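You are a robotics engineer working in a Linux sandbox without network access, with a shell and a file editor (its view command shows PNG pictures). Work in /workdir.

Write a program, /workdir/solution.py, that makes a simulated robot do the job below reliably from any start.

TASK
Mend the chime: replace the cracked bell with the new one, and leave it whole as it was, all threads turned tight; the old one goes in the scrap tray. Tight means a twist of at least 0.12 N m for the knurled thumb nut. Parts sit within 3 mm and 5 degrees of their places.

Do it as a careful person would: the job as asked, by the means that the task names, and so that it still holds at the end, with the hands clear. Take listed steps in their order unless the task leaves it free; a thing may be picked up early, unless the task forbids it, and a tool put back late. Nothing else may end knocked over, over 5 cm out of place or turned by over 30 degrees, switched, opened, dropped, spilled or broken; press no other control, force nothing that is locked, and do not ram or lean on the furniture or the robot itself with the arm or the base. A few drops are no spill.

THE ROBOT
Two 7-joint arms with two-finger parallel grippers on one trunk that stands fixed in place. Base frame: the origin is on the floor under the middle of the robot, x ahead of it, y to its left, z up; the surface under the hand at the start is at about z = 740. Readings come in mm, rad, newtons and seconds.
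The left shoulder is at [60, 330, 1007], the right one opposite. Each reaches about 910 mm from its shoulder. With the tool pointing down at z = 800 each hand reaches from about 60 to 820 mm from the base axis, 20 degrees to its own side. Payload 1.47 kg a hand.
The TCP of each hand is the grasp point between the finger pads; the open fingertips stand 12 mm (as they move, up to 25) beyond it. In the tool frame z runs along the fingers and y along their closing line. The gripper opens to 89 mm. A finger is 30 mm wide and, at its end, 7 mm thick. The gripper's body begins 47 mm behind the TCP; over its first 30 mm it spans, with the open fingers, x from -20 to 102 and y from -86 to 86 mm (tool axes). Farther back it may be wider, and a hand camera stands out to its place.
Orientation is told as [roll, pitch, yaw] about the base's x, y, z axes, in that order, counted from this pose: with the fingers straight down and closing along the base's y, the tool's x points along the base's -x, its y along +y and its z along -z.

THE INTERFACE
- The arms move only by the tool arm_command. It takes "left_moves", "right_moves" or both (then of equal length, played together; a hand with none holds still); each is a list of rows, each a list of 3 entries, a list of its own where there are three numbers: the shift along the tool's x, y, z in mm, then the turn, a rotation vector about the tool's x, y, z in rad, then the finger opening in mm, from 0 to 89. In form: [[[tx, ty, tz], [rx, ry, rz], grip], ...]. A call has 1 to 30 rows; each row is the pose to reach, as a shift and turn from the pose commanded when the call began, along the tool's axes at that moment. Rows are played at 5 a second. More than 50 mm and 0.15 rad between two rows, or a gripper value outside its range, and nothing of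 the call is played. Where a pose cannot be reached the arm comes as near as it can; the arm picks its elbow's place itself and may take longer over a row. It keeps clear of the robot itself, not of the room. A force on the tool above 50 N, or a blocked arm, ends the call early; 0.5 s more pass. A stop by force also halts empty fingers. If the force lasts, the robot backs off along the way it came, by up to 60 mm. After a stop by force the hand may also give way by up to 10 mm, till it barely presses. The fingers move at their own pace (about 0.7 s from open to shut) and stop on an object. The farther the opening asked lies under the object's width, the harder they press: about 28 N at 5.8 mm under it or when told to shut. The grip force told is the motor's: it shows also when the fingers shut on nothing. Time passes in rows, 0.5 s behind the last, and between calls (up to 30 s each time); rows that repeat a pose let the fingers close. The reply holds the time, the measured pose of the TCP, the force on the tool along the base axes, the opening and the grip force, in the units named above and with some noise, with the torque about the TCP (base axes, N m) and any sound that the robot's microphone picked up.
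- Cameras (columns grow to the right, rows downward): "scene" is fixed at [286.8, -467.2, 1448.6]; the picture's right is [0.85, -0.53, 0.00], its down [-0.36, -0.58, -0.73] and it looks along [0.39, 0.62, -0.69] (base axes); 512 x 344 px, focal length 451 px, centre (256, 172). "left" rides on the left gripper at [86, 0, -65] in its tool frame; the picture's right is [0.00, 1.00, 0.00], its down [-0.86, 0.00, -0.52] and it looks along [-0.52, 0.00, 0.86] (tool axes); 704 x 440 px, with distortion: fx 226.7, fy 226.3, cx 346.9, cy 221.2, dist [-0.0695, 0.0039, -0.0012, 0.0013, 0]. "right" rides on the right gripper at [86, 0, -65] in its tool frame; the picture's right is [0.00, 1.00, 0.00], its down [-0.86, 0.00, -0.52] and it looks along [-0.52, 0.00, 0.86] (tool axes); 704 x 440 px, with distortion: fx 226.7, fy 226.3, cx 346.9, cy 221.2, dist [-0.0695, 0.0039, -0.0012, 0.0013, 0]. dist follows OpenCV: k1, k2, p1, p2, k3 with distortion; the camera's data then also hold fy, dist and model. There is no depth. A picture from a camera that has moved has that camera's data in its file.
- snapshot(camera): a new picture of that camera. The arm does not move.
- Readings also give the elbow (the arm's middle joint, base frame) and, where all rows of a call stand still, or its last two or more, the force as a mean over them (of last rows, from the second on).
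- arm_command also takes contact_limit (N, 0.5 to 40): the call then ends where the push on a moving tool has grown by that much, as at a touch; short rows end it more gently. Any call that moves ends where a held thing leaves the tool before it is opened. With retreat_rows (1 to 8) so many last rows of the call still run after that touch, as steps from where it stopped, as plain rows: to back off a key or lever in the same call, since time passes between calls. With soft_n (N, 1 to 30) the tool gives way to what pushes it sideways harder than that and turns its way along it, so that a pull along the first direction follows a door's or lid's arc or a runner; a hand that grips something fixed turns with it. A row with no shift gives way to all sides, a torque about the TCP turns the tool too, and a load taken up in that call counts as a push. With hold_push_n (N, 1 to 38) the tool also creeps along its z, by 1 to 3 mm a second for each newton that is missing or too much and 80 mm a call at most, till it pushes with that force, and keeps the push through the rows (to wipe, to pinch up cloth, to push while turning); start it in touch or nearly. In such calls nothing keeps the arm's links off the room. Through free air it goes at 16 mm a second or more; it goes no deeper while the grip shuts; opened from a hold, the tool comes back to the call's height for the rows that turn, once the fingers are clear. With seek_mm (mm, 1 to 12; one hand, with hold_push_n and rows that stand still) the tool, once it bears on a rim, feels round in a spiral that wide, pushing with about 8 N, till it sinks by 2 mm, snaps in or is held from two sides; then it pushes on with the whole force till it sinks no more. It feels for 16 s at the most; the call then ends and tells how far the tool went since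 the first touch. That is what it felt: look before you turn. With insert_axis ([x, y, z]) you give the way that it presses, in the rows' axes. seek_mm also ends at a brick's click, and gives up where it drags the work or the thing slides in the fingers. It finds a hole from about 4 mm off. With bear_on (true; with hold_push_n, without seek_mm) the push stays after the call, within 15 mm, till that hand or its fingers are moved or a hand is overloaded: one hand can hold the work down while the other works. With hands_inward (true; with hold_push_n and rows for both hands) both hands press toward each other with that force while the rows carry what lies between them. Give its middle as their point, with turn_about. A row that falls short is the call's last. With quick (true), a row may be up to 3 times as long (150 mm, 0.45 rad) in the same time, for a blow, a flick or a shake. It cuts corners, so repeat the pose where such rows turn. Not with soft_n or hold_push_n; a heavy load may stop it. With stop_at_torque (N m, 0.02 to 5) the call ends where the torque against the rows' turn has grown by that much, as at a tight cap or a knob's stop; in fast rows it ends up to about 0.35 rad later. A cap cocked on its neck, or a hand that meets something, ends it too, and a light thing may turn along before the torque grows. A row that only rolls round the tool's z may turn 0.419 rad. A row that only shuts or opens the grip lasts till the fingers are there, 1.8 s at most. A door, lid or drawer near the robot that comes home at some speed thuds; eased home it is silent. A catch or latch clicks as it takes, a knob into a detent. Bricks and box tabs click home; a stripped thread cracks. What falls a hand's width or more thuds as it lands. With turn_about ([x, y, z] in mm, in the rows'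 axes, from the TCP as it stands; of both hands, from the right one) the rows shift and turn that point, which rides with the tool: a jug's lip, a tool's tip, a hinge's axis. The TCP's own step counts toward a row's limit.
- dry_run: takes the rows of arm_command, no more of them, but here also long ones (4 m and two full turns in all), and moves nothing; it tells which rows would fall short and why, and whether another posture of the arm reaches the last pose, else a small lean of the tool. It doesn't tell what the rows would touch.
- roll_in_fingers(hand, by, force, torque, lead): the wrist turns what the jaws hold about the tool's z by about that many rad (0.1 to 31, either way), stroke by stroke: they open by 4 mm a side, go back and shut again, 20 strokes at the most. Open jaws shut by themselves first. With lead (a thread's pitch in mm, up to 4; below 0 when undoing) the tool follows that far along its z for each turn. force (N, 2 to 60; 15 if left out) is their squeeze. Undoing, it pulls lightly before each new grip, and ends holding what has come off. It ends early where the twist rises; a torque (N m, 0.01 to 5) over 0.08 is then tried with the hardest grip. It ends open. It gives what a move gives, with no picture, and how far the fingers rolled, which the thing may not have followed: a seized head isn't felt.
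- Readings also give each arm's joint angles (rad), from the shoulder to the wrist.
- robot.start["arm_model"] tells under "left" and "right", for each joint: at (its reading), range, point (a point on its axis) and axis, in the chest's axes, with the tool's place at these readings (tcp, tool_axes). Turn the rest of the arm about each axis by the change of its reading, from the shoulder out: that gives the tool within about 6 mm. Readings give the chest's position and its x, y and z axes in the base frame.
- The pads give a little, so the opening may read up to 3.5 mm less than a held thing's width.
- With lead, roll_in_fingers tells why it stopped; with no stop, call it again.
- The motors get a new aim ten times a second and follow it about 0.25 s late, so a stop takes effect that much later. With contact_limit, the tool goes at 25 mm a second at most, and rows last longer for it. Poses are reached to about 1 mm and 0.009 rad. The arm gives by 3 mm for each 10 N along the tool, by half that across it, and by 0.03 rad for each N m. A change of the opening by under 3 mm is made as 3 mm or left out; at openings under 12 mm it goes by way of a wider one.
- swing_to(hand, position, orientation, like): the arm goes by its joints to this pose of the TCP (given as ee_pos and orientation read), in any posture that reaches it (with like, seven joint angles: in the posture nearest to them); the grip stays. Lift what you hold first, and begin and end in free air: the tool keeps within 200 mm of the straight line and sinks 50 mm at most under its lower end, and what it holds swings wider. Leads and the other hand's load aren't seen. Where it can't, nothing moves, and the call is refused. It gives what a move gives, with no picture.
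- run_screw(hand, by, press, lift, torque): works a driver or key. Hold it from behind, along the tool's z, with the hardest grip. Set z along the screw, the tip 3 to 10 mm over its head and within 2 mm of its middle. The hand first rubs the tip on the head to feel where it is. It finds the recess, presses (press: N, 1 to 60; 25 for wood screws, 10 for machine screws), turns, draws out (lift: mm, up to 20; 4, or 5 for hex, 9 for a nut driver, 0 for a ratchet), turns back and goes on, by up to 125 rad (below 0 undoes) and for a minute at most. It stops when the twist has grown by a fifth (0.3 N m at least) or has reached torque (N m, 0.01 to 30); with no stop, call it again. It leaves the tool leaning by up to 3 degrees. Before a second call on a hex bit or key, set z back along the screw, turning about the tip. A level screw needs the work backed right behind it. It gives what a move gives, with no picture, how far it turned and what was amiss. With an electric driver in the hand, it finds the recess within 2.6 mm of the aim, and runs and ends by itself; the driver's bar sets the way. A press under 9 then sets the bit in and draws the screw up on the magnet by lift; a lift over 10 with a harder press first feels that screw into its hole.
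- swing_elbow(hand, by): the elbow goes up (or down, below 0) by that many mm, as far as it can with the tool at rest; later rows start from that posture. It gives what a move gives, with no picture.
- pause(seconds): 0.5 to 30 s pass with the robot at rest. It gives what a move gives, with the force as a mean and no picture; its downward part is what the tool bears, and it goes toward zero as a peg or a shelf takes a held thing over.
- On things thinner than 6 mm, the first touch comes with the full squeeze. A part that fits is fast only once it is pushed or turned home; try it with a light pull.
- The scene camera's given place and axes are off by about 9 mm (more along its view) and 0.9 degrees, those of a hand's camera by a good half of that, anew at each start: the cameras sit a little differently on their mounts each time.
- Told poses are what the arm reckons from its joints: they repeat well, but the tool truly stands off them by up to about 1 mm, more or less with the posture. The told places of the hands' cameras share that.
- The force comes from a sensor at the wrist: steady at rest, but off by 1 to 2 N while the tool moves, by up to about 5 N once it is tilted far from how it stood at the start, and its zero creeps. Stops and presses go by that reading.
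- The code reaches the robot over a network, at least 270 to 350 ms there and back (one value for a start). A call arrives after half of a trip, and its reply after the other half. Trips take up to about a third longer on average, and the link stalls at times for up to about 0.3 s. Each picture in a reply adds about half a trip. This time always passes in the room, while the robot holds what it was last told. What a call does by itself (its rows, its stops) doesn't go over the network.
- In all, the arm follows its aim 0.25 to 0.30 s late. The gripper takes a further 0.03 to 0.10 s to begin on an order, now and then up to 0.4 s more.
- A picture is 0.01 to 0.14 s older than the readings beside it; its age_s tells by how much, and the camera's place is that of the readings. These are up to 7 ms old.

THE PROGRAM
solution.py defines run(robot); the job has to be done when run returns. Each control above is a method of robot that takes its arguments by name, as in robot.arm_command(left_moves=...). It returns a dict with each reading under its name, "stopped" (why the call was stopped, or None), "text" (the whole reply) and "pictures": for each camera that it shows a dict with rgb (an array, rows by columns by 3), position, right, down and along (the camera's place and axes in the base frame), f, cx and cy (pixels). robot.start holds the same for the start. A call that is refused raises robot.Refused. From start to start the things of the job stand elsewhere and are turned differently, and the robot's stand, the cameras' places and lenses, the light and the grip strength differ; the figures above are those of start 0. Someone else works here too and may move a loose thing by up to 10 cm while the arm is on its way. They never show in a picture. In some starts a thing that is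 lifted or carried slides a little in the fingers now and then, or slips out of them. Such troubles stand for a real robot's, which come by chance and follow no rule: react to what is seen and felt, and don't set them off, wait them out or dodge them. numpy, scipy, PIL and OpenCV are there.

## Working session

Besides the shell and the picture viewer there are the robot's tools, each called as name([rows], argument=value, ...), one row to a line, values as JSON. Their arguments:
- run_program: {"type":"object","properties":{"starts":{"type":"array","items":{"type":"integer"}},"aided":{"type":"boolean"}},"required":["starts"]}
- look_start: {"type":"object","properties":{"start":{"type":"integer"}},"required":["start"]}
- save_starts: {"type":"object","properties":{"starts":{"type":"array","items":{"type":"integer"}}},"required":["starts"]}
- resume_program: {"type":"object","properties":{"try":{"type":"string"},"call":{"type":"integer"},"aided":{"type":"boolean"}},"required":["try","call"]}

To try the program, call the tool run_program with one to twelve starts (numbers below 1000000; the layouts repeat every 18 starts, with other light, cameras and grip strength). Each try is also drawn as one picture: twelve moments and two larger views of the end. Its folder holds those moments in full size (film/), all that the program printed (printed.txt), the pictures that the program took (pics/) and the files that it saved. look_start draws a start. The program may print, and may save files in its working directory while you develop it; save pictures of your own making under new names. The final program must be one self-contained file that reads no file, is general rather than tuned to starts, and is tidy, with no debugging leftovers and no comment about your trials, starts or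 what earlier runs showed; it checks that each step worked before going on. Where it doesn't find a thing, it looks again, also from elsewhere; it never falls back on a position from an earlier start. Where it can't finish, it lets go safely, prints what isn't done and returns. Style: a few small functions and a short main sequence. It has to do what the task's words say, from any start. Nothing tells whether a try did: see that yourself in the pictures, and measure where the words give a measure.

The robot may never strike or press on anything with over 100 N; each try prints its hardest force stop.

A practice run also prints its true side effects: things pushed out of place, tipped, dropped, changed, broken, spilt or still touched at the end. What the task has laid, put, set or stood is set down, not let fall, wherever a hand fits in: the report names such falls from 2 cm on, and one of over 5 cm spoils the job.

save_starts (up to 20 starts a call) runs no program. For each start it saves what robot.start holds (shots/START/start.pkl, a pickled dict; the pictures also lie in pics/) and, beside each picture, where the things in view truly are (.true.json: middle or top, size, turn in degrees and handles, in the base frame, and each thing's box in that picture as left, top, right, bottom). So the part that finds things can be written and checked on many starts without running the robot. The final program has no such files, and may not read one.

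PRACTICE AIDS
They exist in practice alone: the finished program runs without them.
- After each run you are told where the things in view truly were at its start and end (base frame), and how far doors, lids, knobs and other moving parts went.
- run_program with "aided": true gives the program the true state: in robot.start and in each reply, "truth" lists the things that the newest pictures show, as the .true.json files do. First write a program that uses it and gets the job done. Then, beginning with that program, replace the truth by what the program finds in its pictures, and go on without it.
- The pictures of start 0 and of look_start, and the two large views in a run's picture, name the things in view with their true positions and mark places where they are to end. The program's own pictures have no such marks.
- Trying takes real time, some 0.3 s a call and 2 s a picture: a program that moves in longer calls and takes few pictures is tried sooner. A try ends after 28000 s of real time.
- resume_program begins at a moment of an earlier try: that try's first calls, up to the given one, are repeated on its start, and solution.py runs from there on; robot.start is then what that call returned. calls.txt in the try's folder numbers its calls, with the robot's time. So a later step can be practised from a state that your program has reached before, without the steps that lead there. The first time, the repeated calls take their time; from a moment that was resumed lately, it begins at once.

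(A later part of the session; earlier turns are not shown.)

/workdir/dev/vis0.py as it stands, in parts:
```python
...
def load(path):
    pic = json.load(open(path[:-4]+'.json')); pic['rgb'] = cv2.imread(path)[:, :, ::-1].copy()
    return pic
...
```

```bash
cd /workdir; sed -e "s/'hardest press of base, trunk or arm so far/'HP/; s/ o \[[^]]*\]//" runs/011_start1/printed.txt | cut -c1-330 | sed -n '1,78p' | grep -vE "^    (undo|carried|left)"; for s in 9 2 11; do echo == $s; grep -E '!!|blocked|seek|nut top|undo t' runs/011_start$s/printed.txt | sed -e "s/ o \[[^]]*\]//"| cut -c1-250; done
```

```text
survey t 5.2 p [ 600.   119.9 1050.4] F [-0.5 -0.1  0.6] w 88.7 gf 0.1 q [ 0.08  1.32 -2.66] []
cal t 35.7 p [670.1 -10.1 915.6] F [0.1 0.  0.2] w 88.7 gf 0.1 q [ 0.13  0.7  -2.66] []
nut top t 43.8 p [670.   -9.9 924.9] F [-0.1  0.2  1. ] w 14.3 gf 0.2 q [ 0.14  0.66 -2.66] ['stopped in row 13 (left hand): touch']
undo t 115.0 p [670.2 -10.5 916.5] F [-0.1  0.3  0.5] w 38.8 gf 0.1 q [-0.33  0.74  2.61] ['fingers rolled: -17.977', 'strokes: 6']
undo t 189.6 p [669.5 -10.4 918.3] F [0.4 0.1 0.7] w 39.7 gf 0.0 q [-0.32  0.79  2.8 ] ['fingers rolled: -15.882', 'strokes: 6']
undo t 220.8 p [669.1 -10.4 925.1] F [ 0.1  0.2 -0.1] w 25.7 gf 28.2 q [-0.32  0.77  2.81] ['fingers rolled: -6.283', 'strokes: 3', 'stopped: it has come off its thread and is still held']
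    lifted nut rel [ 1.1  0.3 20.7] at [669.0, -10.0, 908.0] tilt 2
down nut t 237.7 p [540.7  60.3 767.4] F [0.4 0.3 0.8] w 25.1 gf 28.1 q [ 0.5   1.89 -2.41] ['stopped in row 8 (left hand): touch']
grip collet t 251.0 p [669.5 -10.2 904.9] F [0.1 0.7 0.6] w 18.0 gf 28.5 q [ 0.5   0.76 -2.55] []
    lifted collet rel [-0.1  0.6 21.9] at [670.0, -10.0, 907.0] tilt 0
down collet t 261.0 p [559.6 129.4 766.1] F [0.4 0.3 1. ] w 18.0 gf 27.2 q [ 0.49  1.95 -2.42] ['stopped in row 10 (left hand): touch']
grip small t 275.6 p [671.   -9.6 884. ] F [0.  0.  0.6] w 47.7 gf 27.5 q [ 0.52  0.8  -2.54] []
    lifted small rel [ 0.2  0.4 14.6] at [670.0, -10.0, 913.0] tilt 1
down small t 288.2 p [571.4 220.2 764.4] F [0.6 0.2 0.7] w 47.7 gf 27.3 q [ 0.46  2.02 -2.44] ['stopped in row 10 (left hand): touch']
grip spacer t 302.8 p [669.1 -10.2 882. ] F [0.6 0.6 0.5] w 16.1 gf 28.5 q [ 0.53  0.84 -2.52] []
    lifted spacer rel [-1.2  0.3 14.6] at [671.0, -10.0, 914.0] tilt 0
!! t 311.2 p [620.3 307.3 893.1] F [0.2 0.5 0.4] w 16.1 gf 28.2 q [ 0.37  1.78 -2.59] ['the left forearm leant on something, up to 32 N', 'HP: 31 N', 'stops so far: 1', 'stopped in row 3 (left hand): the arm was blocked; the commanded pose is now the measured one']
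down spacer t 342.0 p [620.  307.3 765.7] F [0.2 0.7 1.4] w 16.1 gf 28.2 q [ 0.32  1.86 -2.52] ['HP: 31 N', 'stops so far: 1', 'stopped in row 10 (left hand): touch']
grip old t 356.6 p [669.8  -9.9 857.7] F [0.2 0.9 1.1] w 54.9 gf 28.0 q [ 0.46  0.88 -2.54] ['HP: 31 N', 'stops so far: 1']
    lifted old rel [-0.2 -0.1 12.4] at [671.0, -10.0, 914.0] tilt 0
down old t 368.3 p [730.3 210.2 767. ] F [0.5 0.7 1.4] w 54.9 gf 27.8 q [ 0.37  1.13 -2.53] ['HP: 31 N', 'stops so far: 1', 'stopped in row 11 (left hand): touch']
grip new t 393.9 p [ 636.8 -152.2  762.7] F [ 0.  -0.1  0.6] w 53.3 gf 27.7 q [-0.46  1.63 -2.96] ['HP: 31 N', 'stops so far: 1']
    shut new rel [-0.2  0.2 11.7] at [637.0, -152.0, 751.0] tilt 0
relay t 403.9 p [533.6 -57.8 762.6] F [0.4 0.  0.6] w 53.3 gf 27.4 q [-0.39  1.92 -2.92] ['HP: 31 N', 'stops so far: 1', 'stopped in row 27 (right hand): touch']
grip new t 422.5 p [533.8 -57.9 762.9] F [0.5 0.5 0.7] w 54.9 gf 28.4 q [ 0.53  1.58 -1.81] ['HP: 31 N', 'stops so far: 1']
    shut new rel [-0.2 -0.2 11.9] at [534.0, -58.0, 751.0] tilt 0
    over new rel [-0.7  0.1 11.6] at [670.0, -11.0, 913.0] tilt 0
    meet new rel [ 0.1 -0.4 11.8] at [671.0, -10.0, 896.0] tilt 0
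seat t 444.9 p [670.3 -10.1 857.8] F [-0.6  1.   1.8] w 54.9 gf 27.9 q [ 0.56  0.85 -2.51] ['HP: 31 N', 'stops so far: 1', 'stopped in row 23 (left hand): touch']
    seat new rel [ 0.3  0.  12.8] at [670.0, -10.0, 845.0] tilt 0
    done new rel [ 0.9  0.5 81.5] at [670.0, -10.0, 845.0] tilt 0
!! t 451.4 p [621.4 297.6 928.9] F [0.2 0.3 0.5] w 32.5 gf 0.1 q [ 0.56  1.72 -2.55] ['the left forearm leant on something, up to 33 N', 'HP: 31 N', 'stops so far: 2', 'stopped in row 10 (left hand): the arm was blocked (forearm on something outside); the commanded pose is now the measured one']
!! t 453.8 p [623.2 299.4 917.3] F [0.1 0.9 0.3] w 32.5 gf 0.1 q [ 0.44  1.74 -2.58] ['the left forearm leant on something, up to 41 N', 'HP: 39 N', 'stops so far: 3', 'stopped in row 2 (left hand): the arm was blocked (forearm on something outside); the commanded pose is now the measured one']
!! t 456.9 p [621.3 305.4 840.8] F [0.4 0.8 0.2] w 32.5 gf 0.0 q [ 0.41  1.82 -2.56] ['the left forearm leant on something, up to 21 N', 'HP: 39 N', 'stops so far: 4', 'stopped in row 4 (left hand): the arm was blocked (forearm on something outside); the commanded pose is now the measured one']
!! t 458.9 p [622.1 304.6 830. ] F [0.3 1.  0.6] w 32.5 gf 0.1 q [ 0.32  1.83 -2.58] ['the left forearm leant on something, up to 36 N', 'HP: 39 N', 'stops so far: 5', 'stopped in row 2 (left hand): the arm was blocked; the commanded pose is now the measured one']
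grip spacer t 462.7 p [621.6 307.3 778.8] F [0.2 0.9 0.7] w 16.1 gf 27.9 q [ 0.29  1.85 -2.56] ['HP: 39 N', 'stops so far: 5']
    shut spacer rel [ 0.8 -0.1 28.8] at [621.0, 307.0, 750.0] tilt 1
    over spacer rel [ 1.   0.1 28.9] at [669.0, -6.0, 901.0] tilt 0
    meet spacer rel [ 1.1 -0.4 28.8] at [669.0, -10.0, 900.0] tilt 0
blocked t 475.1 p [669.6  -7.1 927.8] F [-2.8  5.6  1.3] w 16.1 gf 27.6 q [ 0.42  0.65 -2.58] ['HP: 39 N', 'stops so far: 5', 'stopped in row 4 (left hand): touch']
seek t 478.3 p [665.5  -1.7 925.4] F [ 0.7 -0.3  4.3] w 16.1 gf 27.9 q [ 0.44  0.84 -2.56] ['the left tool went since the first touch: [-4.7, 5.5, -2.2]', 'HP: 39 N', 'stops so far: 5']
    seat spacer rel [ 1.   0.7 28.4] at [665.0, -1.0, 897.0] tilt 0
!! t 480.1 p [ 6.650e+02 -1.000e-01  9.224e+02] F [0.6 1.2 0.5] w 27.9 gf 0.0 q [ 0.44  0.79 -2.57] ['heard: thud', 'HP: 39 N', 'stops so far: 5']
    done spacer rel [ 87.6 -49.1 179.9] at [574.0, -43.0, 747.0] tilt 90
grip small t 494.5 p [570.1 220.2 764.3] F [0.4 0.8 0.3] w 47.7 gf 28.7 q [ 0.37  2.02 -2.48] ['HP: 39 N', 'stops so far: 5']
    shut small rel [ 0.1 -0.2 15.3] at [570.0, 220.0, 749.0] tilt 0
    over small rel [-0.6  0.6 14.2] at [670.0, -8.0, 910.0] tilt 0
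    meet small rel [-0.1  0.1 14.5] at [670.0, -10.0, 896.0] tilt 2
seat t 512.3 p [670.4 -10.6 877.6] F [ 0.6  0.5 -0.4] w 47.7 gf 27.5 q [ 0.45  0.79 -2.55] ['HP: 39 N', 'stops so far: 5']
    seat small rel [ 0.4  0.5 14.6] at [670.0, -10.0, 863.0] tilt 2
    done small rel [-0.   1.  63.1] at [671.0, -10.0, 862.0] tilt 1
grip collet t 527.9 p [560.  129.7 765.8] F [-0.1  1.2  0.3] w 18.0 gf 27.8 q [ 0.44  1.94 -2.43] ['HP: 39 N', 'stops so far: 5']
    shut collet rel [-0.1  0.2 21.8] at [560.0, 130.0, 744.0] tilt 0
    over collet rel [-0.5  0.6 22. ] at [670.0, -8.0, 904.0] tilt 1
    meet collet rel [-0.8 -0.1 21.9] at [671.0, -10.0, 906.0] tilt 1
seat t 542.3 p [670.6 -10.3 911.3] F [-0.2 -0.3  1.3] w 18.0 gf 27.9 q [ 0.48  0.66 -2.56] ['HP: 39 N', 'stops so far: 5', 'stopped in row 7 (left hand): touch']
seat t 544.3 p [670.3 -10.2 901.2] F [0.4 0.8 0.4] w 18.0 gf 28.0 q [ 0.48  0.75 -2.55] ['HP: 39 N', 'stops so far: 5']
    seat collet rel [-0.6  0.2 21.2] at [671.0, -10.0, 880.0] tilt 1
    done collet rel [ 0.5  0.4 54.1] at [671.0, -10.0, 876.0] tilt 1
grip nut t 557.3 p [540.   60.  766.1] F [0.  1.3 0.4] w 25.1 gf 28.5 q [ 0.5   1.89 -2.4 ] ['HP: 39 N', 'stops so far: 5']
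    shut nut rel [ 0.  -0.  19.1] at [540.0, 60.0, 747.0] tilt 1
    over nut rel [-0.   0.5 19.1] at [670.0, -9.0, 910.0] tilt 1
    meet nut rel [ 0.1  0.5 19.9] at [670.0, -10.0, 909.0] tilt 1
seat t 575.5 p [670.3 -11.  918.2] F [ 1.6 -0.7 -0.5] w 25.1 gf 27.8 q [ 0.5   0.67 -2.56] ['HP: 39 N', 'stops so far: 5', 'stopped in row 3 (left hand): touch']
    seat nut rel [ 0.3 -0.  19.2] at [670.0, -11.0, 899.0] tilt 0
== 9
nut top t 44.1 p [719.6  90.5 924.9] F [-0.3 -0.1  0.9] w 14.4 gf 0.1 q [-0.51  0.64 -2.82] ['stopped in row 13 (left hand): touch']
undo t 121.8 p [720.3  89.5 915.5] F [-0.2  0.1  0. ] w 37.9 gf 0.1 q [-0.43  0.65  2.61] ['fingers rolled: -17.977', 'strokes: 6']
undo t 195.9 p [719.3  89.9 917.9] F [-0.3  0.   0.2] w 37.9 gf 0.1 q [-0.33  0.61  2.82] ['fingers rolled: -15.882', 'strokes: 6']
undo t 226.6 p [719.8  89.2 924.7] F [-0.4 -0.1 -0.1] w 25.2 gf 27.7 q [-0.27  0.46  2.67] ['fingers rolled: -6.109', 'strokes: 3', 'stopped: it has come off its thread and is still held']
== 2
nut top t 42.7 p [620.   40.1 925. ] F [-0.4  0.   0.6] w 14.8 gf 0.0 q [-0.16  1.34 -2.74] ['stopped in row 11 (left hand): touch']
undo t 115.0 p [619.9  40.1 915.9] F [-0.1  0.1  0. ] w 38.9 gf 0.2 q [-0.48  1.38  2.55] ['fingers rolled: -17.977', 'strokes: 6']
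undo t 190.2 p [620.4  39.7 918. ] F [ 0.1 -0.1 -0.1] w 38.4 gf 0.0 q [-0.39  1.39  2.94] ['fingers rolled: -16.057', 'strokes: 6']
undo t 221.0 p [619.6  39.8 923.5] F [-0.2  0.1 -0.3] w 25.5 gf 28.4 q [-0.34  1.39  2.78] ['fingers rolled: -6.109', 'strokes: 3', 'stopped: it has come off its thread and is still held']
== 11
nut top t 43.7 p [669.8  90.2 925. ] F [ 0.1 -0.1  1. ] w 14.4 gf 0.0 q [-0.53  1.16 -2.87] ['stopped in row 11 (left hand): touch']
undo t 118.4 p [669.8  90.2 915.1] F [-0.5 -0.2  0.2] w 38.4 gf 0.0 q [-0.57  1.18  2.51] ['fingers rolled: -17.977', 'strokes: 6']
undo t 192.9 p [670.   89.9 917.4] F [-0.6  0.3  0.5] w 38.0 gf 0.0 q [-0.44  1.2   2.92] ['fingers rolled: -16.057', 'strokes: 6']
undo t 224.3 p [668.8  90.  923.4] F [-0.2 -0.1 -0.2] w 25.2 gf 27.8 q [-0.39  1.19  2.76] ['fingers rolled: -6.109', 'strokes: 3', 'stopped: it has come off its thread and is still held']
```

```bash
cd /workdir; ls; ls dev runs; cat dev/lib2.py; cat dev/aided1.py
```

```text
dev
pics
runs
shots
solution.py
start0
v
dev:
aided1.py
kin.py
lib0.py
lib1.py
lib2.py
mont.py
t1.py
vis0.py

runs:
002_start0
003_start0
004_start0
005_start0
006_start0
007_start0
008_start0
009_start0
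010_start0
011_start1
011_start11
011_start2
011_start9
import numpy as np, cv2, pickle, time, json
from scipy.spatial.transform import Rotation as Rot
DOWN = np.diag([-1.0, 1.0, -1.0]); UP = np.array([0, 0, 1.0])
def tip(w): return float(np.interp(w, [0, 12, 26, 48, 55, 70, 89], [24.5, 25.2, 25.1, 23.2, 22.1, 18.6, 12.3]))
def turn(v): return Rot.from_rotvec(v).as_matrix()
class Failed(Exception): pass
class Hand:
    def __init__(s, robot, side):
        s.robot, s.side = robot, side
        s.sign = 1 if side == 'left' else -1
        s.shoulder = np.array(robot.start['arm_model'][side]['point'][1]) + robot.start['chest position']
        s.take(robot.start)
        s.grip = min(float(s.rd('width')), 89) if s.rd('gripper_force') < 5 else 0
    def rd(s, k): return np.array(s.last[s.side+'_'+k], float)
    def pose(s): return s.rd('ee_pos'), Rot.from_euler('xyz', s.rd('orientation')).as_matrix() @ DOWN
    def heading(s, p): return np.arctan2(p[1]-s.shoulder[1], p[0]-s.shoulder[0])
    def easy(s, p): return s.heading(p) + 0.45*s.sign
    def take(s, reply):
        s.last = reply
        s.p, s.R = s.pose()
        yaw = np.arctan2(-s.R[0, 1], s.R[1, 1])
        about = s.heading(s.p) + s.sign*(s.rd('joint angles')[6] + np.pi)
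        s.yaw = yaw + 2*np.pi*np.round((about-yaw)/(2*np.pi))
    def slack(s, p):
        d = np.array(p) + 247*UP - s.shoulder
        return 648.8 - np.hypot(np.hypot(d[0], d[1]) - 75.9, d[2])
    def axes(s, p, yaw):
        lean = max(0, 5 - s.slack(p))/235
        a = s.heading(p)
        return turn(lean*np.array([np.sin(a), -np.cos(a), 0])) @ turn(yaw*UP) @ DOWN
    def go(s, p=None, yaw=None, grip=None, step=40, hold=0, **kw):
        p = s.p if p is None else np.array(p, float); yaw = s.yaw if yaw is None else yaw
        s.grip = s.grip if grip is None else grip
        n = max(1, int(np.ceil(np.linalg.norm(p-s.p)/step)), int(np.ceil(abs(yaw-s.yaw)/0.14)))
        path = [(s.p+(p-s.p)*u, s.yaw+(yaw-s.yaw)*u) for u in np.arange(1, n+1)/n] + [(p, yaw)]*hold
        size = 20 if abs(yaw-s.yaw) > 2.8 else 30
        for k in range(0, len(path), size):
            part = [(q, y, s.axes(q, y)) for q, y in path[k:k+size]]
            rows = [[(s.R.T @ (q-s.p)).tolist(), Rot.from_matrix(s.R.T @ R).as_rotvec().tolist(), float(s.grip)] for q, y, R in part]
            s.last = s.robot.arm_command(**{s.side+'_moves': rows}, **kw)
            if 'heard' in s.last['text'] or 'out of reach' in s.last['text'] or (s.last['stopped'] and 'as much as was asked' not in s.last['stopped']): brief(s, '!!')
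            if s.last['stopped'] or 'out of reach' in s.last['text']:
                s.take(s.last); return False
            s.p, s.yaw, s.R = part[-1]
        return True
    def z(s, z, **kw): return s.go([s.p[0], s.p[1], z], **kw)
    def fine(s, p, tol=0.35, n=5):
        s.go(p, hold=1)
        for k in range(n):
            e = np.array(p) - s.rd('ee_pos')
            if np.linalg.norm(e[:2]) < tol: break
            s.go(s.p + 0.8*e, hold=1)
    def snap(s, name):
        r = s.robot.snapshot(camera=s.side)
        global COUNT; COUNT += 1
        pic = r['pictures'][s.side]
        pickle.dump(dict(r, reading=s.last), open(f's{COUNT:03d}_{name}.pkl', 'wb'))
        s.truth = r.get('truth')
        return pic
COUNT = 0
def brief(h, tag=''):
    r = h.last
    extra = [l for l in r['text'].split('\n') if not l.startswith(('left_', 'right_', 'chest', 'time', 'left joints', 'right joints'))]
    extra = [e.replace("; the commanded pose now lies on the row's line, as far along as the tool got", '').replace('the force on the tool changed by as much as was asked', 'touch') for e in extra]
    print(tag, 't', r['time'], 'p', h.rd('ee_pos'), 'o', h.rd('orientation'), 'F', h.rd('wrist_force'), 'w', h.rd('width'), 'gf', h.rd('gripper_force'), 'q', np.round(h.rd('joint angles')[[2, 3, 6]], 2), extra)
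PARTS = dict(nut=('thumb nut', 26, 13, 147, 0), collet=('collet', 18, 8, 139, 0), small=('smallest', 48, 19, 120, 16), spacer=('spacer', 16, 20, 116, 0), old=('cracked', 55, 21, 95, 18), new=('new bell', 55, 21, 95, 18))
def true(h, key, near=None):
    c = [t for t in h.truth if PARTS.get(key, (key,))[0] in t['name']]
    if near is not None: c.sort(key=lambda t: np.linalg.norm(np.array(t['centre'])-near))
    return c[0] if c else None
def tell(h, key, tag):
    t = true(h, key, h.p)
    if t: print('   ', tag, key, 'rel', np.round(h.pose()[1].T @ (np.array(t['centre'])-h.rd('ee_pos')), 1), 'at', t['centre'], 'tilt', t['tilt'])
def grasp(h, key, xy, z):
    w = PARTS[key][1]
    h.go([*xy, z+tip(w)+45], grip=w+16, hold=1); h.snap(key+'_near')
    t = true(h, key, h.p); xy = t['centre'][:2]
    h.go([*xy, h.p[2]]); h.fine([*xy, z+tip(w)+1], n=2); h.snap(key+'_open')
    h.go(grip=0, hold=1); brief(h, 'grip '+key); h.snap(key+'_shut'); tell(h, key, 'shut')
def put(h, key, xy, z):
    w = PARTS[key][1]
    h.z(904+tip(w), step=8); h.snap(key+'_lifted'); tell(h, key, 'lifted')
    h.go([*xy, h.p[2]-10], h.easy(xy), step=30)
    h.z(z+tip(w)+8, step=30, hold=1); h.snap(key+'_carried'); tell(h, key, 'carried')
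    h.z(z+tip(w)-5, step=1, contact_limit=3); brief(h, 'down '+key)
    h.go(grip=w+14, hold=1); h.z(z+tip(w)+45, hold=1); h.snap(key+'_left'); tell(h, key, 'left')
def thread(h, key, rod):
    _, w, ht, seat, hollow = PARTS[key]
    h.z(904+tip(w), step=30); h.go([*rod, h.p[2]], h.easy(rod), step=30, hold=1); h.snap(key+'_over'); tell(h, key, 'over')
    if h.rd('width') < w-4: raise Failed('lost '+key)
    meet = 900 - hollow + tip(w) + 1
    h.fine([*rod, meet+2.5]); h.snap(key+'_meet'); tell(h, key, 'meet')
    if not h.z(meet-5, step=0.6, contact_limit=2.5):
        brief(h, 'blocked')
        h.take(h.robot.arm_command(**{h.side+'_moves': [[[0,0,0],[0,0,0],0.0]]*5}, hold_push_n=4, seek_mm=2)); brief(h, 'seek')
    else:
        for k in range(3):
            h.z(740+seat+tip(w)-3, step=2, contact_limit=4, soft_n=1.5); brief(h, 'seat')
            if h.p[2] < 740+seat+tip(w)+3 or key == 'nut': break
    h.snap(key+'_seat'); tell(h, key, 'seat')
    h.go(grip=w+12, hold=1)
    if key != 'nut': h.z(904+tip(w), hold=1); h.snap(key+'_done'); tell(h, key, 'done')
def run(robot):
    L, R = Hand(robot, 'left'), Hand(robot, 'right')
    R.go([330, -400, 1060], R.easy([330, -400]))
    L.go([600, 120, 1050], 0.1, hold=2); L.snap('survey'); brief(L, 'survey')
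    rod = np.array(true(L, 'largest bell')['centre'][:2]); new = true(L, 'new')['centre']; tray = np.array([t for t in L.truth if t['name'] == 'scrap'][0]['top'][:2])
    y0 = L.easy(rod)
    for k, (yaw, z) in enumerate([(0, 935), (1.3, 930), (2.7, 930), (4.1, 930), (5.4, 930), (3.14, 915), (0, 915)]):
        L.go([*rod, z], y0+yaw, hold=2); L.snap(f'cal{k}')
    brief(L, 'cal')
    L.z(935); L.go(grip=15, hold=1); L.go([rod[0]+np.sin(y0)*0, rod[1], 930]); L.z(920, step=0.6, contact_limit=2); brief(L, 'nut top')
    L.z(932); L.go(grip=40); L.fine([*rod, 888+25])
    for k in range(6):
        L.take(robot.roll_in_fingers(hand='left', by=-31, lead=-1, force=15)); brief(L, 'undo'); L.snap('undo'); tell(L, 'nut', 'undo')
        if 'come off' in L.last['text']: break
    L.grip = 0
    spots = dict(nut=rod+[-130, 70], collet=rod+[-110, 140], small=rod+[-100, 230], spacer=rod+[-40, 140])
    if np.linalg.norm(np.array(new[:2])-spots['nut']) < 90: spots['nut'] = rod+[-110, 310]
    spots['spacer'] = rod+[-50, 320] if np.linalg.norm(np.array(new[:2])-rod-[-130, 70]) >= 90 else rod+[-50, 150]
    put(L, 'nut', spots['nut'], 740)
    for key in ('collet', 'small', 'spacer', 'old'):
        L.z(930); L.go([*rod, 930], y0, grip=PARTS[key][1]+16, hold=1); L.snap(key+'_on'); w = PARTS[key][1]
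        L.fine([*rod, 740+PARTS[key][3]+tip(w)+0.7], n=2); L.snap(key+'_onopen'); L.go(grip=0, hold=1); brief(L, 'grip '+key); L.snap(key+'_onshut')
        if key == 'old':
            d = tray-L.shoulder[:2]; put(L, key, tray - d/np.linalg.norm(d)*max(0, 10-L.slack([*tray, 790])), 744)
        else: put(L, key, spots[key], 740)
    L.z(930); L.go([*rod, 930], y0, hold=1); L.snap('bare')
    new = (true(L, 'new') or dict(centre=new))['centre']
    if L.slack([*new[:2], 830]) < 15:
        L.go([400, 330, 1000], 0.45)
        R.go([500, -200, 1000], R.easy(new), hold=1); R.snap('survey_r'); new = true(R, 'new')['centre']
        R.go([*new[:2], 900], R.easy(new))
        grasp(R, 'new', new[:2], 740)
        new = rod+[-135, -50]
        R.z(800); R.go([*new, 800], R.easy(new), step=30); R.z(755, step=1.5, contact_limit=3); brief(R, 'relay'); R.go(grip=75, hold=1); R.z(950)
        R.go([330, -400, 1060], R.easy([330, -400]))
    spots['new'] = np.array(new[:2])
    for key in ('new', 'spacer', 'small', 'collet', 'nut'):
        xy = spots[key]; yaw = L.easy(xy)
        if np.linalg.norm(xy-rod) < 190:
            yaw = max(yaw, np.arctan2(*(rod-xy)[::-1]))
        L.go([*xy, 930], yaw, grip=PARTS[key][1]+16, hold=1); L.snap(key+'_high')
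        grasp(L, key, true(L, key, np.array([*xy, 745]))['centre'][:2], 740)
        thread(L, key, rod)
    for k in range(6):
        L.go([*rod, max(L.p[2]-1, 913)])
        L.take(robot.roll_in_fingers(hand='left', by=31, lead=1, force=15, torque=0.2)); brief(L, 'tighten'); L.snap('tighten'); tell(L, 'nut', 'tighten')
        if 'stopped:' in L.last['text']: break
    L.z(935, hold=1); L.snap('end')
    L.go([500, 200, 1000], 0.3)
```

```bash
cd /workdir; cat dev/vis0.py; cat dev/t1.py; cat dev/mont.py; cat dev/kin.py; ls runs/011_start9 | head -150; ls shots/0 shots/0/pics
```

```text
import numpy as np, cv2, json, glob, pickle
from scipy.spatial.transform import Rotation as Rot
from scipy.optimize import least_squares
from scipy.ndimage import map_coordinates
def load(path):
    pic = json.load(open(path[:-4]+'.json')); pic['rgb'] = cv2.imread(path)[:, :, ::-1].copy()
    return pic
def loadpk(path):
    r = pickle.load(open(path, 'rb')); return list(r['pictures'].values())[0]
class View:
    def __init__(s, pic, mount=np.zeros(6)):
        s.pic = pic; s.rgb = pic['rgb']
        s.p0 = np.array(pic['position'], float); s.R0 = np.array([pic['right'], pic['down'], pic['along']], float).T
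        s.K = np.array([[pic['f'], 0, pic['cx']], [0, pic.get('fy', pic['f']), pic['cy']], [0, 0, 1]], float)
        s.dist = np.array(pic.get('dist', np.zeros(5)), float)
        s.img = cv2.GaussianBlur(s.rgb.astype(np.float32), (0, 0), 0.6)
        s.set(mount)
    def set(s, mount):
        s.p = s.p0 + s.R0 @ mount[:3]; s.R = s.R0 @ Rot.from_rotvec(np.asarray(mount[3:])/100).as_matrix()
    def px(s, P):
        c = (np.asarray(P, float) - s.p) @ s.R
        x, y = c[..., 0]/c[..., 2], c[..., 1]/c[..., 2]
        k1, k2, p1, p2, k3 = s.dist; r2 = x*x+y*y; g = 1 + r2*(k1 + r2*(k2 + r2*k3))
        return np.stack([s.K[0, 0]*(x*g + 2*p1*x*y + p2*(r2+2*x*x)) + s.K[0, 2], s.K[1, 1]*(y*g + p1*(r2+2*y*y) + 2*p2*x*y) + s.K[1, 2]], -1)
    def sample(s, uv):
        uv = np.asarray(uv, np.float32)
        return np.stack([map_coordinates(s.img[..., c], [uv[..., 1], uv[..., 0]], order=1, mode='nearest') for c in range(3)], -1)
ANG = np.linspace(0, 2*np.pi, 96, endpoint=False)
def rings(profile):
    return np.array([[r*np.cos(a), r*np.sin(a), z] for r, z in profile for a in ANG])
def outline(view, P, gap=2.0):
    uv = view.px(P); idx = cv2.convexHull(uv.astype(np.float32), returnPoints=False)[:, 0]; idx = np.r_[idx, idx[0]]
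    s = np.r_[0, np.cumsum(np.linalg.norm(np.diff(uv[idx], axis=0), axis=1))]
    t = np.linspace(0, s[-1], max(16, int(s[-1]/gap)), endpoint=False)
    Q = np.stack([np.interp(t, s, P[idx, k]) for k in range(3)], -1)
    q = view.px(Q); d = np.roll(q, -1, 0) - np.roll(q, 1, 0); n = d[:, ::-1]*[1, -1]; n /= np.linalg.norm(n, axis=1)[:, None]
    return Q, q, n
def edges(view, q, n, reach):
    t = np.arange(-reach-1, reach+1.01, 0.25)
    c = view.sample(q[:, None] + n[:, None]*t[None, :, None])
    g = np.linalg.norm(c[:, 4:] - c[:, :-4], axis=-1); t = t[2:-2]
    peak = (g[:, 1:-1] >= g[:, :-2]) & (g[:, 1:-1] > g[:, 2:])
    k = np.argmax(peak*np.minimum(g[:, 1:-1], 40+g[:, 1:-1]*0.1)*np.exp(-0.5*(t[1:-1]/reach*1.5)**2), 1)+1; i = np.arange(len(q))
    w = np.exp(-0.5*((t[None]-t[k][:, None])/0.6)**2)*g**2
    return (w*t).sum(1)/(w.sum(1)+1e-9), g[i, k]*peak[i, k-1]
def draw(view, items, box=None, sc=4):
    if box is None:
        a = np.vstack([i[0] for i in items]); box = np.r_[a.min(0)-12, a.max(0)+12].astype(int).clip(0, None)
    im = cv2.resize(view.rgb[box[1]:box[3], box[0]:box[2], ::-1], None, fx=sc, fy=sc, interpolation=cv2.INTER_CUBIC)
    for q, col in items:
        for u in q: cv2.circle(im, tuple(int(v) for v in np.round(((u-box[:2]+0.5)*sc-0.5)*16)), 16, col, -1, cv2.LINE_AA, 4)
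    return cv2.rotate(im, cv2.ROTATE_180)
def sheet(ims, cols=4, path='/workdir/v/a.png'):
    H = max(i.shape[0] for i in ims); W = max(i.shape[1] for i in ims)
    ims = [cv2.copyMakeBorder(i, 0, H-i.shape[0], 0, W-i.shape[1], 0) for i in ims]
    while len(ims) % cols: ims.append(ims[0]*0)
    cv2.imwrite(path, np.vstack([np.hstack(ims[k:k+cols]) for k in range(0, len(ims), cols)]))
from vis0 import *
def bell(R,H):
    return [(R*a,H*b) for a,b in [(1,0),(1,.3),(.96,.5),(.86,.7),(.68,.87),(.45,.97),(.25,1)]]
S=[([(55,0),(55,12)],740),(bell(38,28),759),(bell(34.5,25.5),784.5),(bell(31,23),810),(bell(27.5,21),835),(bell(24,19),860),([(9,0),(9,8)],879),([(13,0),(13,13)],887)]
ims=[]
for f in ['runs/003_start0/b0.pkl','runs/003_start0/b1.pkl','runs/003_start0/b3.pkl','runs/002_start0/a3.pkl']:
    v=View(loadpk('/workdir/'+f))
    ims.append(draw(v,[(outline(v,rings(p)+[620,40,z],4)[1],(0,255,0)) for p,z in S]))
sheet(ims)
import sys,cv2,numpy as np,glob
# usage: mont.py dir cols scale x0,y0,x1,y1 names...
d=sys.argv[1]; cols=int(sys.argv[2]); sc=float(sys.argv[3]); box=[int(v) for v in sys.argv[4].split(',')]
fs=[]
for n in sys.argv[5:]: fs+=sorted(glob.glob(f'{d}/{n}.png'))
ims=[]
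for f in fs:
    i=cv2.imread(f)
    if i.shape[1]==704: i=cv2.rotate(i,cv2.ROTATE_180)
    else: i=cv2.resize(i,(704,440))
    i=cv2.resize(i[box[1]:box[3],box[0]:box[2]],None,fx=sc,fy=sc,interpolation=cv2.INTER_CUBIC)
    cv2.putText(i,'/'.join(f.split('/')[-1:])[:-4],(3,14),0,0.5,(0,255,255),1); ims.append(i)
while len(ims)%cols: ims.append(ims[0]*0)
cv2.imwrite('/workdir/v/a.png',np.vstack([np.hstack(ims[k:k+cols]) for k in range(0,len(ims),cols)]))
import pickle, numpy as np
from scipy.spatial.transform import Rotation as Rot
from scipy.optimize import least_squares
d=pickle.load(open('/workdir/shots/0/start.pkl','rb'))
M=d['arm_model']; C=np.array(d['chest position'])
def fk(side,q):
    m=M[side]; R=np.eye(3); t=np.zeros(3)
    for i in range(7):
        Ri=Rot.from_rotvec(np.array(m['axis'][i])*(q[i]-m['at'][i])).as_matrix(); p=np.array(m['point'][i])
        t=t+R@(p-Ri@p); R=R@Ri
    return R@np.array(m['tcp'])+t+C, R@np.array(m['tool_axes']).T
if __name__=='__main__':
    m=M['left']; P=np.array(m['point'])
    print(np.linalg.norm(P[3]-P[1]),np.linalg.norm(P[4]-P[3]))
    for q4 in np.arange(0,0.8,0.05):
        q=list(m['at']); 
        Ri=Rot.from_rotvec(np.array(m['axis'][3])*(q4-m['at'][3])).as_matrix()
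        print(round(q4,2),np.linalg.norm(Ri@(P[4]-P[3])+P[3]-P[1]))
    print(fk('right',[0.602, 1.096, -0.086, 0.33, -0.017, 1.571, -2.576]))
    print(np.array(m['tcp'])-P[4])
calls.txt
film
film.png
pics
printed.txt
s001_survey.pkl
s002_cal0.pkl
s003_cal1.pkl
s004_cal2.pkl
s005_cal3.pkl
s006_cal4.pkl
s007_cal5.pkl
s008_cal6.pkl
s009_undo.pkl
s010_undo.pkl
s011_undo.pkl
s012_nut_lifted.pkl
s013_nut_carried.pkl
s014_nut_left.pkl
s015_collet_on.pkl
s016_collet_onopen.pkl
s017_collet_onshut.pkl
s018_collet_lifted.pkl
s019_collet_carried.pkl
s020_collet_left.pkl
s021_small_on.pkl
s022_small_onopen.pkl
s023_small_onshut.pkl
s024_small_lifted.pkl
s025_small_carried.pkl
s026_small_left.pkl
s027_spacer_on.pkl
s028_spacer_onopen.pkl
s029_spacer_onshut.pkl
s030_spacer_lifted.pkl
s031_spacer_carried.pkl
s032_spacer_left.pkl
s033_old_on.pkl
s034_old_onopen.pkl
s035_old_onshut.pkl
s036_old_lifted.pkl
s037_old_carried.pkl
s038_old_left.pkl
s039_bare.pkl
s040_new_high.pkl
s041_new_near.pkl
s042_new_open.pkl
s043_new_shut.pkl
s044_new_over.pkl
s045_new_meet.pkl
s046_new_seat.pkl
s047_new_done.pkl
s048_spacer_high.pkl
s049_spacer_near.pkl
s050_spacer_open.pkl
s051_spacer_shut.pkl
s052_spacer_over.pkl
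s053_spacer_meet.pkl
s054_spacer_seat.pkl
s055_spacer_done.pkl
s056_small_high.pkl
s057_small_near.pkl
s058_small_open.pkl
s059_small_shut.pkl
s060_small_over.pkl
s061_small_meet.pkl
s062_small_seat.pkl
s063_small_done.pkl
s064_collet_high.pkl
s065_collet_near.pkl
s066_collet_open.pkl
s067_collet_shut.pkl
s068_collet_over.pkl
s069_collet_meet.pkl
s070_collet_seat.pkl
s071_collet_done.pkl
s072_nut_high.pkl
s073_nut_near.pkl
s074_nut_open.pkl
s075_nut_shut.pkl
s076_nut_over.pkl
s077_nut_meet.pkl
s078_nut_seat.pkl
s079_tighten.pkl
s080_tighten.pkl
s081_tighten.pkl
s082_end.pkl
solution.py
shots/0:
pics
start.pkl

shots/0/pics:
000_left.json
000_left.png
000_left.true.json
000_right.json
000_right.png
000_right.true.json
000_scene.json
000_scene.png
000_scene.true.json
```

View /workdir/start0/pics/000_scene.png

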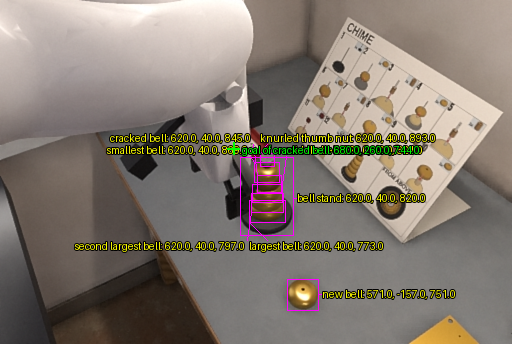

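```bash
cd /workdir; cat > dev/show.py <<'EOF'
import sys, glob, pickle, cv2, numpy as np
# usage: show.py cols scale x0,y0,x1,y1 globs...
cols=int(sys.argv[1]); sc=float(sys.argv[2]); box=[int(v) for v in sys.argv[3].split(',')]
fs=[]
for n in sys.argv[4:]: fs+=sorted(glob.glob(n))
ims=[]
for f in fs:
    if f.endswith('pkl'):
        i=list(pickle.load(open(f,'rb'))['pictures'].values())[0]['rgb'][:,:,::-1].copy()
    else: i=cv2.imread(f)
    if i.shape[1]==704: i=cv2.rotate(i,cv2.ROTATE_180)
    else: i=cv2.resize(i,(704,473))[:440]
    i=cv2.resize(i[box[1]:box[3],box[0]:box[2]],None,fx=sc,fy=sc,interpolation=cv2.INTER_CUBIC)
    cv2.putText(i,'/'.join(f.split('/')[-2:])[:-4][-26:],(3,14),0,0.45,(0,255,255),1); ims.append(i)
while len(ims)%cols: ims.append(ims[0]*0)
cv2.imwrite('/workdir/v/a.png',np.vstack([np.hstack(ims[k:k+cols]) for k in range(0,len(ims),cols)]))
EOF
python dev/show.py 2 1.3 0,0,704,440 'runs/011_start*/s001_survey.pkl'; python - <<'EOF'
import pickle
r=pickle.load(open('/workdir/runs/011_start9/s001_survey.pkl','rb'))
for t in r['truth']: print(t)
print({k:v for k,v in r['pictures']['left'].items() if k!='rgb'})
EOF
```

```text
{'name': 'largest bell', 'centre': [720.0, 90.0, 773.0], 'size': [76.0, 76.0, 28.0], 'yaw': -90.0, 'tilt': 0, 'foot_top_z': [759.0, 787.0]}
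{'name': 'second largest bell', 'centre': [720.0, 90.0, 797.0], 'size': [69.0, 69.0, 25.0], 'yaw': -90.0, 'tilt': 0, 'foot_top_z': [784.0, 810.0]}
{'name': 'middle bell', 'centre': [720.0, 90.0, 821.0], 'size': [62.0, 62.0, 23.0], 'yaw': -90.0, 'tilt': 0, 'foot_top_z': [810.0, 833.0]}
{'name': 'new bell', 'centre': [571.0, -147.0, 751.0], 'size': [55.0, 55.0, 21.0], 'yaw': 105.0, 'tilt': 0, 'foot_top_z': [740.0, 761.0]}
{'name': 'smallest bell', 'centre': [720.0, 90.0, 869.0], 'size': [48.0, 48.0, 19.0], 'yaw': -90.0, 'tilt': 0, 'foot_top_z': [860.0, 879.0]}
{'name': 'red fibre collet', 'centre': [720.0, 90.0, 883.0], 'size': [18.0, 18.0, 8.0], 'yaw': -90.0, 'tilt': 0, 'foot_top_z': [879.0, 887.0]}
{'name': 'knurled thumb nut', 'centre': [720.0, 90.0, 893.0], 'size': [26.0, 26.0, 13.0], 'yaw': -90.0, 'tilt': 0, 'foot_top_z': [887.0, 900.0]}
{'name': 'cracked bell', 'centre': [720.0, 90.0, 845.0], 'size': [55.0, 55.0, 21.0], 'yaw': -90.0, 'tilt': 0, 'foot_top_z': [835.0, 856.0]}
{'name': 'scrap', 'top': [780.0, 310.0, 744.0], 'size': [124.0, 104.0], 'yaw': -90.0}
{'name': 'bell stand', 'centre': [720.0, 90.0, 820.0], 'size': [110.0, 110.0, 160.0], 'yaw': -90.0, 'tilt': 0, 'foot_top_z': [740.0, 900.0]}
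{'name': 'warning wheel', 'centre': [593.0, -368.0, 777.0], 'size': [27.0, 27.0, 54.0], 'yaw': -90.0, 'tilt': 0, 'foot_top_z': [750.0, 804.0]}
{'name': 'fly arbor', 'centre': [593.0, -298.0, 777.0], 'size': [20.0, 12.0, 54.0], 'yaw': -90.0, 'tilt': 0, 'foot_top_z': [750.0, 804.0]}
{'name': 'scrap tray', 'centre': [780.0, 310.0, 752.0], 'size': [130.0, 110.0, 24.0], 'yaw': -90.0, 'tilt': 0, 'foot_top_z': [740.0, 764.0]}
{'name': 'strike train block', 'centre': [625.0, -355.0, 748.0], 'size': [160.0, 124.0, 16.0], 'yaw': -90.0, 'tilt': 0, 'foot_top_z': [740.0, 756.0]}
{'name': 'great wheel', 'centre': [655.0, -403.0, 777.0], 'size': [48.0, 48.0, 54.0], 'yaw': -90.0, 'tilt': 0, 'foot_top_z': [750.0, 804.0]}
{'name': 'pin wheel', 'centre': [655.0, -333.0, 777.0], 'size': [36.0, 36.0, 54.0], 'yaw': -90.0, 'tilt': 0, 'foot_top_z': [750.0, 804.0]}
{'position': array([ 515. ,  110.8, 1114.9]), 'right': array([-0.097 ,  0.9953,  0.0013]), 'down': array([0.8528, 0.0824, 0.5158]), 'along': array([ 0.5132,  0.0512, -0.8568]), 'f': 226.7, 'cx': 346.9, 'cy': 221.2, 'fy': 226.3, 'dist': array([-0.0695,  0.0039, -0.0012,  0.0013,  0.    ]), 'model': 'radial', 'age_s': 0.112}
```

View /workdir/v/a.png

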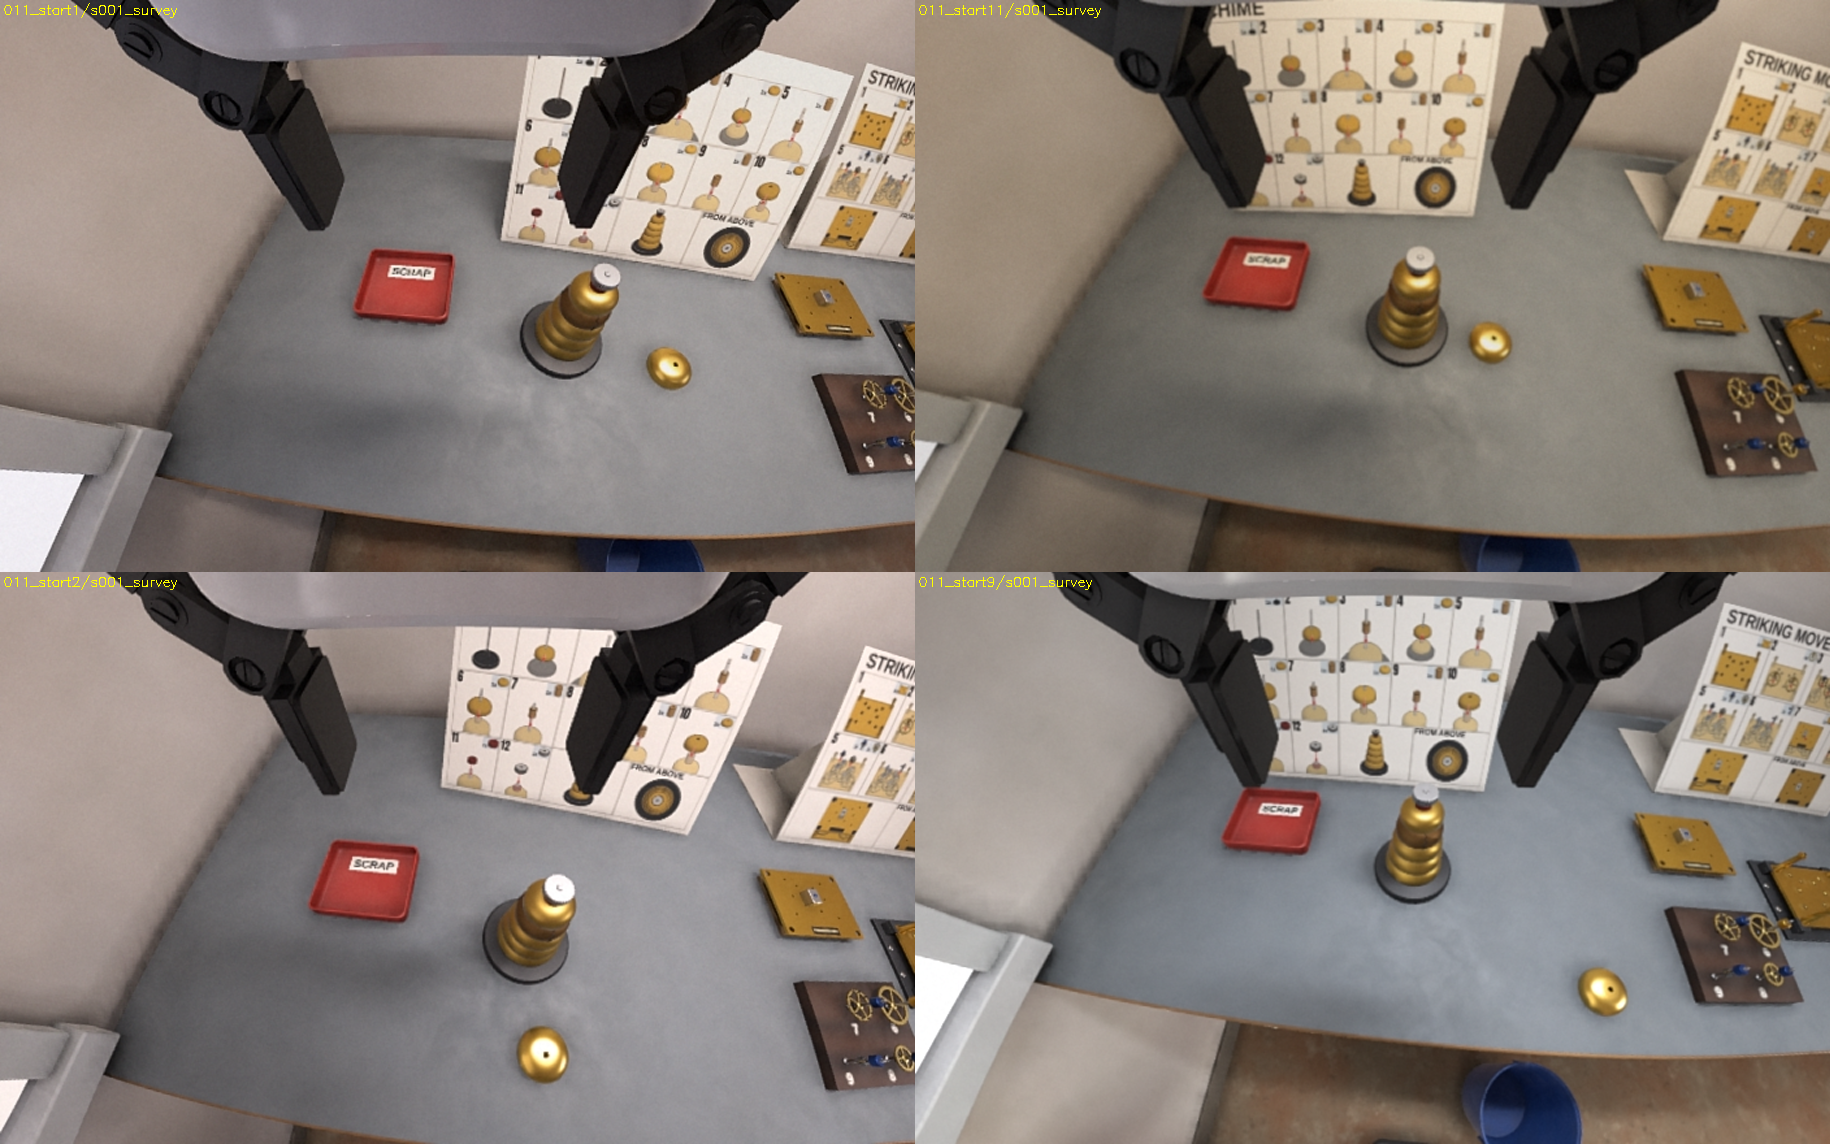

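```bash
cd /workdir; python dev/show.py 4 1.6 210,40,500,400 'runs/011_start2/s00[2-9]*.pkl'
```

```text
(no output)
```

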